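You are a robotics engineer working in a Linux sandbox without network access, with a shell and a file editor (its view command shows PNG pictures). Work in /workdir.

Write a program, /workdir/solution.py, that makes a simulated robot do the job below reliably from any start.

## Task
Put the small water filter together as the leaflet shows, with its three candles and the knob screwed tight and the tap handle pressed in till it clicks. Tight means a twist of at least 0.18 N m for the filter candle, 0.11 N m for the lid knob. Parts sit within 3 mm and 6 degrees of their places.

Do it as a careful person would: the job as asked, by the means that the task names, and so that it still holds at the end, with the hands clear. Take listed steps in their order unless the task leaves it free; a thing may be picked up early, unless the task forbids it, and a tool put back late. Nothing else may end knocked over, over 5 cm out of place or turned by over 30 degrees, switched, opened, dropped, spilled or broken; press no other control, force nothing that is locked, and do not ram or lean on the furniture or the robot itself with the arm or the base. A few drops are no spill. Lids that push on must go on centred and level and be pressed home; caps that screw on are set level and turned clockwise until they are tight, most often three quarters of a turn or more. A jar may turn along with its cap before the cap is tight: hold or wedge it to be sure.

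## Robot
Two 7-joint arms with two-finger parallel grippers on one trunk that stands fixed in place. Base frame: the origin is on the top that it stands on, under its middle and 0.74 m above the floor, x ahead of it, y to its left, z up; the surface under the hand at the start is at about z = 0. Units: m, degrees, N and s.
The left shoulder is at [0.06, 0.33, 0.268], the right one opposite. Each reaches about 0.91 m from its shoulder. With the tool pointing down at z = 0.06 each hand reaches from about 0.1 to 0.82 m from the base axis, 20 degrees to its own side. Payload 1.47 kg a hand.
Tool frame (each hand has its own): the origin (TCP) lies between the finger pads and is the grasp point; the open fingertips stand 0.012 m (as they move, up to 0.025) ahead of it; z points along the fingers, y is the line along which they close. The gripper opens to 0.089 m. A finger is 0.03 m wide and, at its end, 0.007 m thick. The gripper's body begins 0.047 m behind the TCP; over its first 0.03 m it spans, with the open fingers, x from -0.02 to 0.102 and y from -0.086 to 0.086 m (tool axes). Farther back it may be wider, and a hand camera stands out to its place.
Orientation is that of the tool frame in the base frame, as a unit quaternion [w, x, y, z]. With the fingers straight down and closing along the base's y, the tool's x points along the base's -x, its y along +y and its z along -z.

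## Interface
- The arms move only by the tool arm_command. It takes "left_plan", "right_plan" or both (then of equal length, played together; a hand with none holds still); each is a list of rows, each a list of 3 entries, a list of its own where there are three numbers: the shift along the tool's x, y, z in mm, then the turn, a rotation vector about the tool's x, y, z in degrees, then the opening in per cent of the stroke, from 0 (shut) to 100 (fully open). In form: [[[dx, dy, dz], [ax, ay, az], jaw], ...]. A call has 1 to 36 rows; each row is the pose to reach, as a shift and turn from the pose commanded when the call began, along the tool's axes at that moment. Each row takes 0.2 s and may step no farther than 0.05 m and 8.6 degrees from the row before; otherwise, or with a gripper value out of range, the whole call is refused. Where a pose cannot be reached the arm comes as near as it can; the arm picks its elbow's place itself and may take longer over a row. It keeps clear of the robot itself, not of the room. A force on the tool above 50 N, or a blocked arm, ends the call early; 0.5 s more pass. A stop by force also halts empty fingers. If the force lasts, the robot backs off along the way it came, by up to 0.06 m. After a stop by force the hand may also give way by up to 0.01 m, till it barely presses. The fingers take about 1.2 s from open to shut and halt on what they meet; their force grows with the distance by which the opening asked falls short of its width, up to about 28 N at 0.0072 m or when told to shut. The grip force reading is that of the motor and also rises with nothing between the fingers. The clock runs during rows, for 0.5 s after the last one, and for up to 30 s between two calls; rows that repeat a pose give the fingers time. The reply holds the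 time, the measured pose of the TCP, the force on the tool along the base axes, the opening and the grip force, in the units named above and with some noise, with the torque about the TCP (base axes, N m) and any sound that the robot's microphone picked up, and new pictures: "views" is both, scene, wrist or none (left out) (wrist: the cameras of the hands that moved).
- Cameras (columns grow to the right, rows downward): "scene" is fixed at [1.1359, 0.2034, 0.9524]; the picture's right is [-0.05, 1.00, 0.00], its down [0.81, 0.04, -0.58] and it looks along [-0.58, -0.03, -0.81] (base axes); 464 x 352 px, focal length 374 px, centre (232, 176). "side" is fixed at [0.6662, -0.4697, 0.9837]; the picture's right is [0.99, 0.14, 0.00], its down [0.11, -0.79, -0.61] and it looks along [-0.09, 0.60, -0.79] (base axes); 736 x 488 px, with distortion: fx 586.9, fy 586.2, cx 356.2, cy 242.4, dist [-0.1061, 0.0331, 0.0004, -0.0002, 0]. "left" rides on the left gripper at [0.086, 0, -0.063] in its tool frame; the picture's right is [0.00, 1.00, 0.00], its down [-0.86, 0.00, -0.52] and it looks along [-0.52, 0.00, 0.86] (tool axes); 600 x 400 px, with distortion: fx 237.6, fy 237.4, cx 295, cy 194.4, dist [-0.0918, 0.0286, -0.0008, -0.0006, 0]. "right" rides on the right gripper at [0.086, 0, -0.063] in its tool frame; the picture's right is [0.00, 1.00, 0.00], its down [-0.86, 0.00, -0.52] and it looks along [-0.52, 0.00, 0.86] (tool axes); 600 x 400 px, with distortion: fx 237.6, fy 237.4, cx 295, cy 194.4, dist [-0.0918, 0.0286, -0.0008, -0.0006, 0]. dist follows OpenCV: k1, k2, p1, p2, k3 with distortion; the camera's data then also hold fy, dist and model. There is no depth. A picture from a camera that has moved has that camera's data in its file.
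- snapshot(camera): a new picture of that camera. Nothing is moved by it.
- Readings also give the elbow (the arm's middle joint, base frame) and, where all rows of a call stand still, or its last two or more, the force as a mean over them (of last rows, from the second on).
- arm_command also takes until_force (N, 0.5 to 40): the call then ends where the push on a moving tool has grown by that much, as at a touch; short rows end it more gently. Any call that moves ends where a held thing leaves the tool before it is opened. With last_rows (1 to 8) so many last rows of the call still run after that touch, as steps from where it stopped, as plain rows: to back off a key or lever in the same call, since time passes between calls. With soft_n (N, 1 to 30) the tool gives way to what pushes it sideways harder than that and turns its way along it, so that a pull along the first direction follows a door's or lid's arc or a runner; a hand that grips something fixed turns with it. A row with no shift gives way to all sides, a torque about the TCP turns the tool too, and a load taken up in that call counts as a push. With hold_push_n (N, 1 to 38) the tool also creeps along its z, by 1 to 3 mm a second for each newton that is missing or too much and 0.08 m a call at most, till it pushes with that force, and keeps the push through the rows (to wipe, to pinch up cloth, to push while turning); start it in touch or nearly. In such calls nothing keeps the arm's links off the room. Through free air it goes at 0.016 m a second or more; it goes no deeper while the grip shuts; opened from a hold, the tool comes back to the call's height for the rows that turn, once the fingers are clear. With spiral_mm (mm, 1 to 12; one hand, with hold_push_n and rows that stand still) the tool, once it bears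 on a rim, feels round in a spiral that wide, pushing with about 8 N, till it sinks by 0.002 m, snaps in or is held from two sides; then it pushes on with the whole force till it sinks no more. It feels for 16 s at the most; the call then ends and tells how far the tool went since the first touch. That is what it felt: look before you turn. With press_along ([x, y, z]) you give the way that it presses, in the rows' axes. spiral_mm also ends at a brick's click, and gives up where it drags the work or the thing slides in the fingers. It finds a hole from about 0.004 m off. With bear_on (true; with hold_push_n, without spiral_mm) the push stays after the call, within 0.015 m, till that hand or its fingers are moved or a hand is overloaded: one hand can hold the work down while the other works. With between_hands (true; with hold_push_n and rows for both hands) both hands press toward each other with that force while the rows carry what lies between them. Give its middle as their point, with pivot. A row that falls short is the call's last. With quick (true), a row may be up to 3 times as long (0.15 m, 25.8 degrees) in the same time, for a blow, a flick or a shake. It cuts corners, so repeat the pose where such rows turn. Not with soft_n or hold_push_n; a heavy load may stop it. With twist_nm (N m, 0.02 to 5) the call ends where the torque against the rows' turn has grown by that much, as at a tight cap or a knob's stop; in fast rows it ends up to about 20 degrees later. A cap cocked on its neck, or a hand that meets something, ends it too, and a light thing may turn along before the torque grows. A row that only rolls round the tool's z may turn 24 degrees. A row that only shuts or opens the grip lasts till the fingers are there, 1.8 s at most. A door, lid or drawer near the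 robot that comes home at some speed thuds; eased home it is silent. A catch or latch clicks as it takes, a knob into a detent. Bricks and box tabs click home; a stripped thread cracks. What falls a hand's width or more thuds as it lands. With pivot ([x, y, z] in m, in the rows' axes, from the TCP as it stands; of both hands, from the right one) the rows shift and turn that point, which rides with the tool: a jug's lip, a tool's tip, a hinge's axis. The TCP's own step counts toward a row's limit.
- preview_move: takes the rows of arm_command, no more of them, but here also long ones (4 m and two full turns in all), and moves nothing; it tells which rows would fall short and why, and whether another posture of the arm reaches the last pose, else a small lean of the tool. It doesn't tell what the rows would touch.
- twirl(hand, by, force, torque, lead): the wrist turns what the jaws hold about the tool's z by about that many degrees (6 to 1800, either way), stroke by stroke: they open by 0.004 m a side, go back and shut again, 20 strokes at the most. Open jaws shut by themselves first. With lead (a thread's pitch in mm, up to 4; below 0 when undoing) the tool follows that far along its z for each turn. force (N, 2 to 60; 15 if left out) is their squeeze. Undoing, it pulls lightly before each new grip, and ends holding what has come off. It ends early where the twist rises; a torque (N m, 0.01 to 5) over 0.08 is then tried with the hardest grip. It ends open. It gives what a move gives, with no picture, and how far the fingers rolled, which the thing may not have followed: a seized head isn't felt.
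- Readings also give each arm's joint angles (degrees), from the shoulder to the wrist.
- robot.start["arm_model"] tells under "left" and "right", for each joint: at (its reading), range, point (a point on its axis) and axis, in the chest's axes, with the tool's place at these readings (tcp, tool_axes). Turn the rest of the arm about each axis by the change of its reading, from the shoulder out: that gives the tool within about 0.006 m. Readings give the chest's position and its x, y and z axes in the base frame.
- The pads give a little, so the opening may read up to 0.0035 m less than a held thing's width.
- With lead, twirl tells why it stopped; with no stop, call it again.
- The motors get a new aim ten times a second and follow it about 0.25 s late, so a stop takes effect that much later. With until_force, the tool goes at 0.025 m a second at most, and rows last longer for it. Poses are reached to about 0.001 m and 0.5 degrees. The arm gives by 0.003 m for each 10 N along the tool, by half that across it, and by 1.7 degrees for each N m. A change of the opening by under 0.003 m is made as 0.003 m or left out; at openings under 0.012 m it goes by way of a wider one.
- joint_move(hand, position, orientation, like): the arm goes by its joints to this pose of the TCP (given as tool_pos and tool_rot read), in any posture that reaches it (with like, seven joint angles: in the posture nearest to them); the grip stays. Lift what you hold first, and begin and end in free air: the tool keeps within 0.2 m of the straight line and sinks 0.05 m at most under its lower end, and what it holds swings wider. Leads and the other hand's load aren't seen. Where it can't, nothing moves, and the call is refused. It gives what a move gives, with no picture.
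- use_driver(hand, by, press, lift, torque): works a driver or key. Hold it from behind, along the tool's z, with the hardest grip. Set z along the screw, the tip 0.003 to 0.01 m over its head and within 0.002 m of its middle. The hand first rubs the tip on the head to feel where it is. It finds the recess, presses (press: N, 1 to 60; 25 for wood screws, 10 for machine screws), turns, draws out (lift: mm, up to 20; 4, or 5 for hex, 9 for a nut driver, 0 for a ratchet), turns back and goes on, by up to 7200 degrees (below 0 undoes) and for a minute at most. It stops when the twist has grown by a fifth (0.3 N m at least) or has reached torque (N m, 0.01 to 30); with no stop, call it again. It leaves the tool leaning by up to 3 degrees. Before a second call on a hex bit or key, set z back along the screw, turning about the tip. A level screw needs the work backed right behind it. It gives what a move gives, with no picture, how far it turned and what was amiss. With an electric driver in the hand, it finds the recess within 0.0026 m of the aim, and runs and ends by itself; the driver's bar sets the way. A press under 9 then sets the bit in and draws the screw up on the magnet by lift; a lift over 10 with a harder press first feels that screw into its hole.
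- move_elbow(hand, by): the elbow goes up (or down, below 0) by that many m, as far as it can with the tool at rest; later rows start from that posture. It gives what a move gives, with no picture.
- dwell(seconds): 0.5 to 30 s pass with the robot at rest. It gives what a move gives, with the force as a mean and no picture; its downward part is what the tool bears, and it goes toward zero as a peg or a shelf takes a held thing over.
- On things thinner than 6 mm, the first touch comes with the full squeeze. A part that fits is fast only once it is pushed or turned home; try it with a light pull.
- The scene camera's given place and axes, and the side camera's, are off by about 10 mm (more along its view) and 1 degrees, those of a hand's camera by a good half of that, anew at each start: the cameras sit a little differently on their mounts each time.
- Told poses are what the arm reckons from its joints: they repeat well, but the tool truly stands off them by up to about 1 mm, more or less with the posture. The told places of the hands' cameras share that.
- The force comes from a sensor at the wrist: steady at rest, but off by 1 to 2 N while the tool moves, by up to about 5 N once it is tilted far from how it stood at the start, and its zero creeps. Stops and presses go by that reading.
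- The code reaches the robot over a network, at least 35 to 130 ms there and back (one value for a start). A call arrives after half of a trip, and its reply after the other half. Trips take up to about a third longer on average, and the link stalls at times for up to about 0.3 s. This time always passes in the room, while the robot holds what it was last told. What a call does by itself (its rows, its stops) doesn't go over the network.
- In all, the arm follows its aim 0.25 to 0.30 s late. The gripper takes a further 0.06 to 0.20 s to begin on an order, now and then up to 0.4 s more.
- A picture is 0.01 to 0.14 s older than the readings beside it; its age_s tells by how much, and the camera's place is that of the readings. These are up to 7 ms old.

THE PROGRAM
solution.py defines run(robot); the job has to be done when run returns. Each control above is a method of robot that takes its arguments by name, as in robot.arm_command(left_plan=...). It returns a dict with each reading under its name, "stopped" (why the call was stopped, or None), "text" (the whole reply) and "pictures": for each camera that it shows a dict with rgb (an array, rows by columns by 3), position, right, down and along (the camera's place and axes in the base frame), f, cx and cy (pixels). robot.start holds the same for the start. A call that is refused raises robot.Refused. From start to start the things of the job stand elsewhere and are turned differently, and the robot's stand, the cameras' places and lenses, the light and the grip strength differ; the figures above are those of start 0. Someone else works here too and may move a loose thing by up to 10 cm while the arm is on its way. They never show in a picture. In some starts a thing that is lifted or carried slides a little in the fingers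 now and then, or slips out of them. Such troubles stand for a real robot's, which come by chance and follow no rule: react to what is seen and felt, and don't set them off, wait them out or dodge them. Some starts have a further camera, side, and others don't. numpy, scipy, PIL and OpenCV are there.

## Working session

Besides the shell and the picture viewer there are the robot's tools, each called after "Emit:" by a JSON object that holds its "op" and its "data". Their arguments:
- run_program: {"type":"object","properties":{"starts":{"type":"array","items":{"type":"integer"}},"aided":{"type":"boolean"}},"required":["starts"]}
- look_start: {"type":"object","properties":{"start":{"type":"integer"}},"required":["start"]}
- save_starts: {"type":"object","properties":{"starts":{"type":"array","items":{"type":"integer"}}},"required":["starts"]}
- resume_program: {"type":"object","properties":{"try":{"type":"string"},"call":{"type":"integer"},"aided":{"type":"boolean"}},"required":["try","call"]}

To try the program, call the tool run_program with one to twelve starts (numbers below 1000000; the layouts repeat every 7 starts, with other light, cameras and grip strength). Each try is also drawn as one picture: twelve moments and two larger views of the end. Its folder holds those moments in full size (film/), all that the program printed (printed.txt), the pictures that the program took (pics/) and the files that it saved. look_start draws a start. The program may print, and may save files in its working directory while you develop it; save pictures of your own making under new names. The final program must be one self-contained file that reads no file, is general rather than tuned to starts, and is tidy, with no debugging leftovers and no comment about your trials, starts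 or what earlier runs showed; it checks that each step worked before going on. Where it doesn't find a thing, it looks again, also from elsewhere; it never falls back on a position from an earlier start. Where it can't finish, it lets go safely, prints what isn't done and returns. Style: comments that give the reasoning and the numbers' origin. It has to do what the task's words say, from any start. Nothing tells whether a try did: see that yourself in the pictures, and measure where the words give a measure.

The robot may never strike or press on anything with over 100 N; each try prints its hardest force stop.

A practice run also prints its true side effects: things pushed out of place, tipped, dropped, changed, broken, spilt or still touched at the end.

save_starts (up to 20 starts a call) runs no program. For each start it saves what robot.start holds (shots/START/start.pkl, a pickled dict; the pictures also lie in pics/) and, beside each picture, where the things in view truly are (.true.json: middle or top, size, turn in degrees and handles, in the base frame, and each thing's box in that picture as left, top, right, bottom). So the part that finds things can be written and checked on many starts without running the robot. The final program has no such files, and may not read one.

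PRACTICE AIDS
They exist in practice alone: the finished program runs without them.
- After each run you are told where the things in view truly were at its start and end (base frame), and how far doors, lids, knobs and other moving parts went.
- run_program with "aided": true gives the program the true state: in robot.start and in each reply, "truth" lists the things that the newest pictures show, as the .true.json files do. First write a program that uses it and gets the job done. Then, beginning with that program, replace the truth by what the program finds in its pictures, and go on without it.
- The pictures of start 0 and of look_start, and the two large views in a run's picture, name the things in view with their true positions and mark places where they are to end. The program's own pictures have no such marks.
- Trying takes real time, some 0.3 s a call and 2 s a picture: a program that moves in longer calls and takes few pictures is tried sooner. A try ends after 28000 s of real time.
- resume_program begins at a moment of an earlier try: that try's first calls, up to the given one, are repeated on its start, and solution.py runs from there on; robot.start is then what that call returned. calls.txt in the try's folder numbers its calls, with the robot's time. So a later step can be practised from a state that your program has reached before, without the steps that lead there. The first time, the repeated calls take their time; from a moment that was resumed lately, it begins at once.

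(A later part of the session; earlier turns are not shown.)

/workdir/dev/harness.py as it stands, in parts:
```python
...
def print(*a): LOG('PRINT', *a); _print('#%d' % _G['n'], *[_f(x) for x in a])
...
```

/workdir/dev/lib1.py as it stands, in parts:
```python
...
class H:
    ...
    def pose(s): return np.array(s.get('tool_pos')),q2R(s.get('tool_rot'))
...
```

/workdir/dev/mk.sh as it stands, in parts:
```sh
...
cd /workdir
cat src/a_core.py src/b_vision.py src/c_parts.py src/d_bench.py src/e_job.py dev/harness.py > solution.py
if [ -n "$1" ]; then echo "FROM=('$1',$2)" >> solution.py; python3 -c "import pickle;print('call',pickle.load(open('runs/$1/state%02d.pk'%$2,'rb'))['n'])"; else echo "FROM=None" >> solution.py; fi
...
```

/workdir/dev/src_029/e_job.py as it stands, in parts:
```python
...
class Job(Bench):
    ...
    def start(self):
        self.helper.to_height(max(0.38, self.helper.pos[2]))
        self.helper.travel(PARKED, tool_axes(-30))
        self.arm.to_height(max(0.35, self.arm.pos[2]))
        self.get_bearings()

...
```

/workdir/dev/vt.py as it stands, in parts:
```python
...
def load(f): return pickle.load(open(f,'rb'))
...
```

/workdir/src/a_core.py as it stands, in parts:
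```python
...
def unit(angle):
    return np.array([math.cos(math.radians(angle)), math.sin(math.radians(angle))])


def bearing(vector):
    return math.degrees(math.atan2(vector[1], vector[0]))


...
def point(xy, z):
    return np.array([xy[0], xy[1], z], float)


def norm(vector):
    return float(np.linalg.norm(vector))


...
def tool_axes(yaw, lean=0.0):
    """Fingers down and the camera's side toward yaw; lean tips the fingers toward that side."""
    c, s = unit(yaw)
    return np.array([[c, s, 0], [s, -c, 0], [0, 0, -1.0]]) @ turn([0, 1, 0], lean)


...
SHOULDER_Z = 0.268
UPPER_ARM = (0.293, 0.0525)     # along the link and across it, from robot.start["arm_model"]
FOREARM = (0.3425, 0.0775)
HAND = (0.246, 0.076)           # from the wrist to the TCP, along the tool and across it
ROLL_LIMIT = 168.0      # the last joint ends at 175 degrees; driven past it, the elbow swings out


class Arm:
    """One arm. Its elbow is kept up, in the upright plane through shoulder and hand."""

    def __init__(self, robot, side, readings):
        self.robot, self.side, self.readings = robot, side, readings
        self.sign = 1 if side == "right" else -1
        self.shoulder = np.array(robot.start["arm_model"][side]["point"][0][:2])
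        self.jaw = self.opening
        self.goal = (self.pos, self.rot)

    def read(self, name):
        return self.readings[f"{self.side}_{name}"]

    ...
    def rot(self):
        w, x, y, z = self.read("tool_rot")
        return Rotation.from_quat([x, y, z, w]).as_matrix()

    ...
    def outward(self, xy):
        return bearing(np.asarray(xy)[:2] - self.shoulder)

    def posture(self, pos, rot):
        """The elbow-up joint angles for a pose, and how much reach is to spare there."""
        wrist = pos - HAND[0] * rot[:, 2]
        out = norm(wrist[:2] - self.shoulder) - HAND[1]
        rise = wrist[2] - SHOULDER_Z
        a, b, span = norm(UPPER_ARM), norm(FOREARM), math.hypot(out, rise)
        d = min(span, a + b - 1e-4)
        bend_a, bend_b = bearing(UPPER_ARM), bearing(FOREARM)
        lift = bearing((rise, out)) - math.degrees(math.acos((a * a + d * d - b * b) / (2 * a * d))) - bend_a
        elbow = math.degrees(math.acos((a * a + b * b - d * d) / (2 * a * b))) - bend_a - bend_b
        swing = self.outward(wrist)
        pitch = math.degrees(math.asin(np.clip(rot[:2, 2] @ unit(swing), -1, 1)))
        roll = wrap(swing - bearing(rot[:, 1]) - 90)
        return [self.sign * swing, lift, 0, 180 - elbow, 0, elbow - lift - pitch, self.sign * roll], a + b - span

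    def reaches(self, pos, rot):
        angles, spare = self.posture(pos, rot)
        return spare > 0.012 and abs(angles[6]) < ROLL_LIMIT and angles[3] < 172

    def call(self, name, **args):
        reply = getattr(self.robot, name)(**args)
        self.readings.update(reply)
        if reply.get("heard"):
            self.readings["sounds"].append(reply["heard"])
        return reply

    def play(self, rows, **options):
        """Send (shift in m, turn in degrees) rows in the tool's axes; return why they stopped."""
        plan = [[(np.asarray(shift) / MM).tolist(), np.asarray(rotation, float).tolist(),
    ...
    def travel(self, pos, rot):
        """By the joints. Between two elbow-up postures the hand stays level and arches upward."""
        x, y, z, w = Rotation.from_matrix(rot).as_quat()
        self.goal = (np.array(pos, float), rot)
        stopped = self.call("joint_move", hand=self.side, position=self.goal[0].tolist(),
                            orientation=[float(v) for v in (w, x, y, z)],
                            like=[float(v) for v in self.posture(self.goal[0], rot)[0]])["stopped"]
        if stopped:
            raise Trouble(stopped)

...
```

```bash
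cd /workdir; python3 - <<'E'
import re
def sub(f,a,b,n=1):
    s=open(f).read(); assert s.count(a)>=1,(f,a); assert n!=1 or s.count(a)==1,(f,a,s.count(a)); open(f,'w').write(s.replace(a,b))
A='src/a_core.py'
s=open(A).read()
i=s.index('    def posture(self'); j=s.index('    def call(self')
s=s[:i]+'''    def posture(self, pos, rot):
        """The elbow-up posture for a pose.

        The wrist lies somewhere on a circle round the tool's axis. It is where the wrist's hinge
        comes square to the forearm, with the forearm rolled least."""
        fingers = rot[:, 2]
        behind = pos - HAND[0] * fingers
        first = np.cross(fingers, point(unit(self.outward(behind) + 90), 0))
        around = np.radians(np.arange(-180, 180, 3))[:, None]
        offset = (np.cos(around) * first + np.sin(around) * np.cross(fingers, first)) / norm(first)
        wrist, hinge = behind - HAND[1] * offset, np.cross(offset, fingers)
        (x, y), rise = (wrist[:, :2] - self.shoulder).T, wrist[:, 2] - SHOULDER_Z
        swing, out = np.arctan2(y, x), np.hypot(x, y)
        a, b, span = norm(UPPER_ARM), norm(FOREARM), np.hypot(out, rise)
        d, bend_a, bend_b = np.clip(span, 0.1, a + b - 1e-4), *np.radians([bearing(UPPER_ARM), bearing(FOREARM)])
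        lift = np.arctan2(out, rise) - np.arccos((a * a + d * d - b * b) / (2 * a * d)) - bend_a
        elbow = np.arccos((a * a + b * b - d * d) / (2 * a * b)) - bend_a - bend_b
        forearm = np.stack([np.sin(elbow - lift) * np.cos(swing), np.sin(elbow - lift) * np.sin(swing), -np.cos(elbow - lift)], 1)
        level = np.stack([-np.sin(swing), np.cos(swing), 0 * swing], 1)
        twist = np.arctan2((np.cross(level, hinge) * forearm).sum(1), (level * hinge).sum(1))
        k = np.argmin(3 * abs((forearm * hinge).sum(1)) + abs(twist))
        pitch = math.atan2(forearm[k] @ offset[k], forearm[k] @ fingers)
        roll = math.atan2(-offset[k] @ rot[:, 1], offset[k] @ rot[:, 0])
        angles = np.degrees([self.sign * swing[k], lift[k], 0, math.pi - elbow[k], self.sign * twist[k], pitch, self.sign * roll])
        links = [pos - back * fingers for back in (0.13, 0.19, 0.25)] + [wrist[k] - back * forearm[k] for back in (0, 0.08, 0.16, 0.24)]
        return Posture(angles, a + b - span[k], np.array(links))

'''+s[j:]
s=s.replace('''class Arm:
''','''LINK_RADIUS = 0.055


class Posture:
    """angles: of the joints. spare: how much reach is left. links: points along the hand and the forearm."""

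    def __init__(self, angles, spare, links):
        self.angles, self.spare, self.links, self.roll = angles, spare, links, angles[6]
        self.possible = spare > 0.012 and abs(self.roll) < ROLL_LIMIT and angles[3] < 172 and -85 < angles[5] < 165


class Arm:
''').replace('swings out\n\n\nLINK','swings out\nLINK')
s=s.replace("like=[float(v) for v in self.posture(self.goal[0], rot)[0]])","like=self.posture(self.goal[0], rot).angles.tolist())")
open(A,'w').write(s)
E
cat > dev/w3.py <<'E'
import sys; sys.path.insert(0,'/workdir/dev'); import kin,pickle,time
exec(open('/workdir/src/a_core.py').read())
old={}; exec(open('/workdir/dev/src_029/a_core.py').read(),old)
np.set_printoptions(precision=1,suppress=True,linewidth=200)
class R: start=pickle.load(open('/workdir/shots/0/start.pkl','rb'))
for side in ('left','right'):
  a=Arm(R,side,R.start); o=old['Arm'](R,side,R.start)
  for pos,yaw,lean in [((.6,.2,.05),30,0),((.3,-.1,.3),-140,0),((.7,.2,.05),-10,12),((.6,.2,.03),-13,60),((.45,.2,.03),167,50),((.6,.2,.03),80,66),((.6,.2,.03),-100,40),((.6,.2,.03),30,66),((.6,.2,.03),120,-38),((.6,.2,.4),10,66)]:
    pos=np.array(pos); rot=tool_axes(yaw,lean); t=time.time(); P=a.posture(pos,rot); t=time.time()-t
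    p,Rr,_,_=kin.fk(side,P.angles)
    print(side,yaw,lean,P.angles,round(P.spare,3),P.possible,'err',(p-pos)*1000,round(Rotation.from_matrix(Rr.T@rot).magnitude()*57.3,1),'old',np.array(o.posture(pos,rot)[0]),round(o.posture(pos,rot)[1],3),round(P.links[:,2].min(),3),round(t*1000,1))
E
python3 dev/w3.py
```

```text
left 30 0 [ 13.5  29.8   0.  107.8  -0.   42.5  43.5] 0.169 True err [-0.1  0.1 -0.9] 0.0 old [ 13.5  29.8   0.  107.8   0.   42.5  43.5] 0.169 0.18 0.9
left -140 0 [ 60.8   2.6   0.  102.2  -0.   75.2 -79.2] 0.148 True err [ 0.1  0.1 -0.9] 0.0 old [ 60.8   2.6   0.  102.2   0.   75.2 -79.2] 0.148 0.43 0.5
left -10 12 [11.6 40.   0.  94.4 -0.2 33.7  1.6] 0.121 True err [-0.2 -1.1 -0.9] 0.3 old [11.6 38.   0.  94.7  0.  35.2  1.6] 0.122 0.177 0.5
left -13 60 [ 13.9  46.    0.  137.4   0.7 -63.4   0.4] 0.295 True err [ 0.7 -0.3 -0.4] 0.3 old [ 13.9  29.8   0.  150.6   0.  -60.4   0.9] 0.359 0.087 0.4
left 167 50 [  16.7   47.1    0.    87.1    2.8   95.8 -177.6] 0.098 False err [-0.7 -0.  -0.6] 0.3 old [  16.7   49.6    0.    93.9    0.    86.3 -176.3] 0.12 0.114 0.4
left 80 66 [ 34.8  56.1   0.   81.9 -56.1  87.3 142. ] 0.084 True err [-0.6  0.7 -0.9] 0.6 old [ 35.   59.8   0.   86.1   0.   56.9 115. ] 0.095 0.083 0.4
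left -100 40 [   0.4   39.     0.   100.6   48.4   59.  -133.3] 0.143 True err [ 2.2 -3.2  1.2] 1.2 old [  -2.6   41.1    0.   103.9    0.    43.1 -102.6] 0.154 0.13 0.4
left 30 66 [ 39.7  57.8   0.  109.7  75.3 -62.2 -12.8] 0.176 True err [ 0.9  0.2 -0.3] 0.4 old [ 35.1  39.6   0.  133.4   0.  -15.6  65.1] 0.276 0.062 0.4
left 120 -38 [  7.9  28.2   0.  120.4  79.2  29.6  57.1] 0.219 True err [-1.   0.1 -1.4] 0.4 old [ -0.1  26.8   0.  129.4   0.    6.  119.9] 0.258 0.132 0.4
left 10 66 [ 17.  -14.9   0.  127.8 -81.7  24.8  92.6] 0.251 True err [ 0.6  0.2 -0.8] 0.1 old [ 27.9 -22.1   0.  134.5   0.   21.5  37.9] 0.282 0.453 0.4
right 30 0 [44.5 76.4  0.  24.9  0.  78.7 14.5] -0.032 False err [-23.1 -22.8  -2.1] 0.0 old [44.5 76.4  0.  24.9  0.  78.7 14.5] -0.032 0.18 0.4
right -140 0 [  43.8  -28.7    0.   132.1    0.    76.6 -176.2] 0.271 False err [ 0.  -0.  -0.8] 0.0 old [  43.8  -28.7    0.   132.1    0.    76.6 -176.2] 0.271 0.43 0.4
right -10 12 [ 42.1  77.7   0.   24.9 -10.   70.2  54.8] -0.075 False err [-55.5 -50.   -2.2] 0.1 old [42.4 77.   0.  24.9  0.  70.8 52.4] -0.074 0.177 0.4
right -13 60 [ 56.6  67.4   0.   60.2 -75.9  57.  118.7] 0.034 True err [2.2 0.9 1.8] 0.8 old [60.1 66.9  0.  67.   0.  31.5 73.1] 0.047 0.095 0.4
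right 167 50 [  39.3   82.5    0.    24.9   39.2  104.7 -127.2] -0.039 False err [-30.9 -25.1   1.9] 1.4 old [  40.4   85.5    0.    24.9    0.    96.8 -126.6] -0.033 0.114 0.4
right 80 66 [ 26.7  92.5   0.   24.9 -98.8 -47.8  74.4] -0.01 False err [-8.9 -4.   1.4] 0.4 old [ 31.6  56.3   0.   93.4   0.   -7.1 -48.4] 0.118 0.083 0.4
right -100 40 [ 50.9  79.2   0.   24.9 -19.3 110.9 150.5] -0.179 False err [-112.9 -139.3    0.9] 0.7 old [ 50.4  82.2   0.   24.9   0.  106.8 150.4] -0.167 0.13 0.4
right 30 66 [ 53.6  68.2   0.   83.6  32.8 -41.  -15.4] 0.088 True err [-0.2  2.3  0.2] 0.9 old [ 50.4  50.5   0.  106.3   0.  -35.6  20.4] 0.163 0.063 0.3
right 120 -38 [ 54.9  80.3   0.   24.9 -33.9  92.5 -59.5] -0.087 False err [-48.4 -72.5   2.8] 1.7 old [ 54.9  82.2   0.   24.9   0.   87.9 -65.1] -0.084 0.132 0.4
right 10 66 [ 51.7  26.8   0.   78.1 -69.4  40.2  83.6] 0.073 True err [-0.7  0.2 -3.5] 0.8 old [57.  22.1  0.  83.9  0.  35.5 47. ] 0.089 0.453 0.4
```

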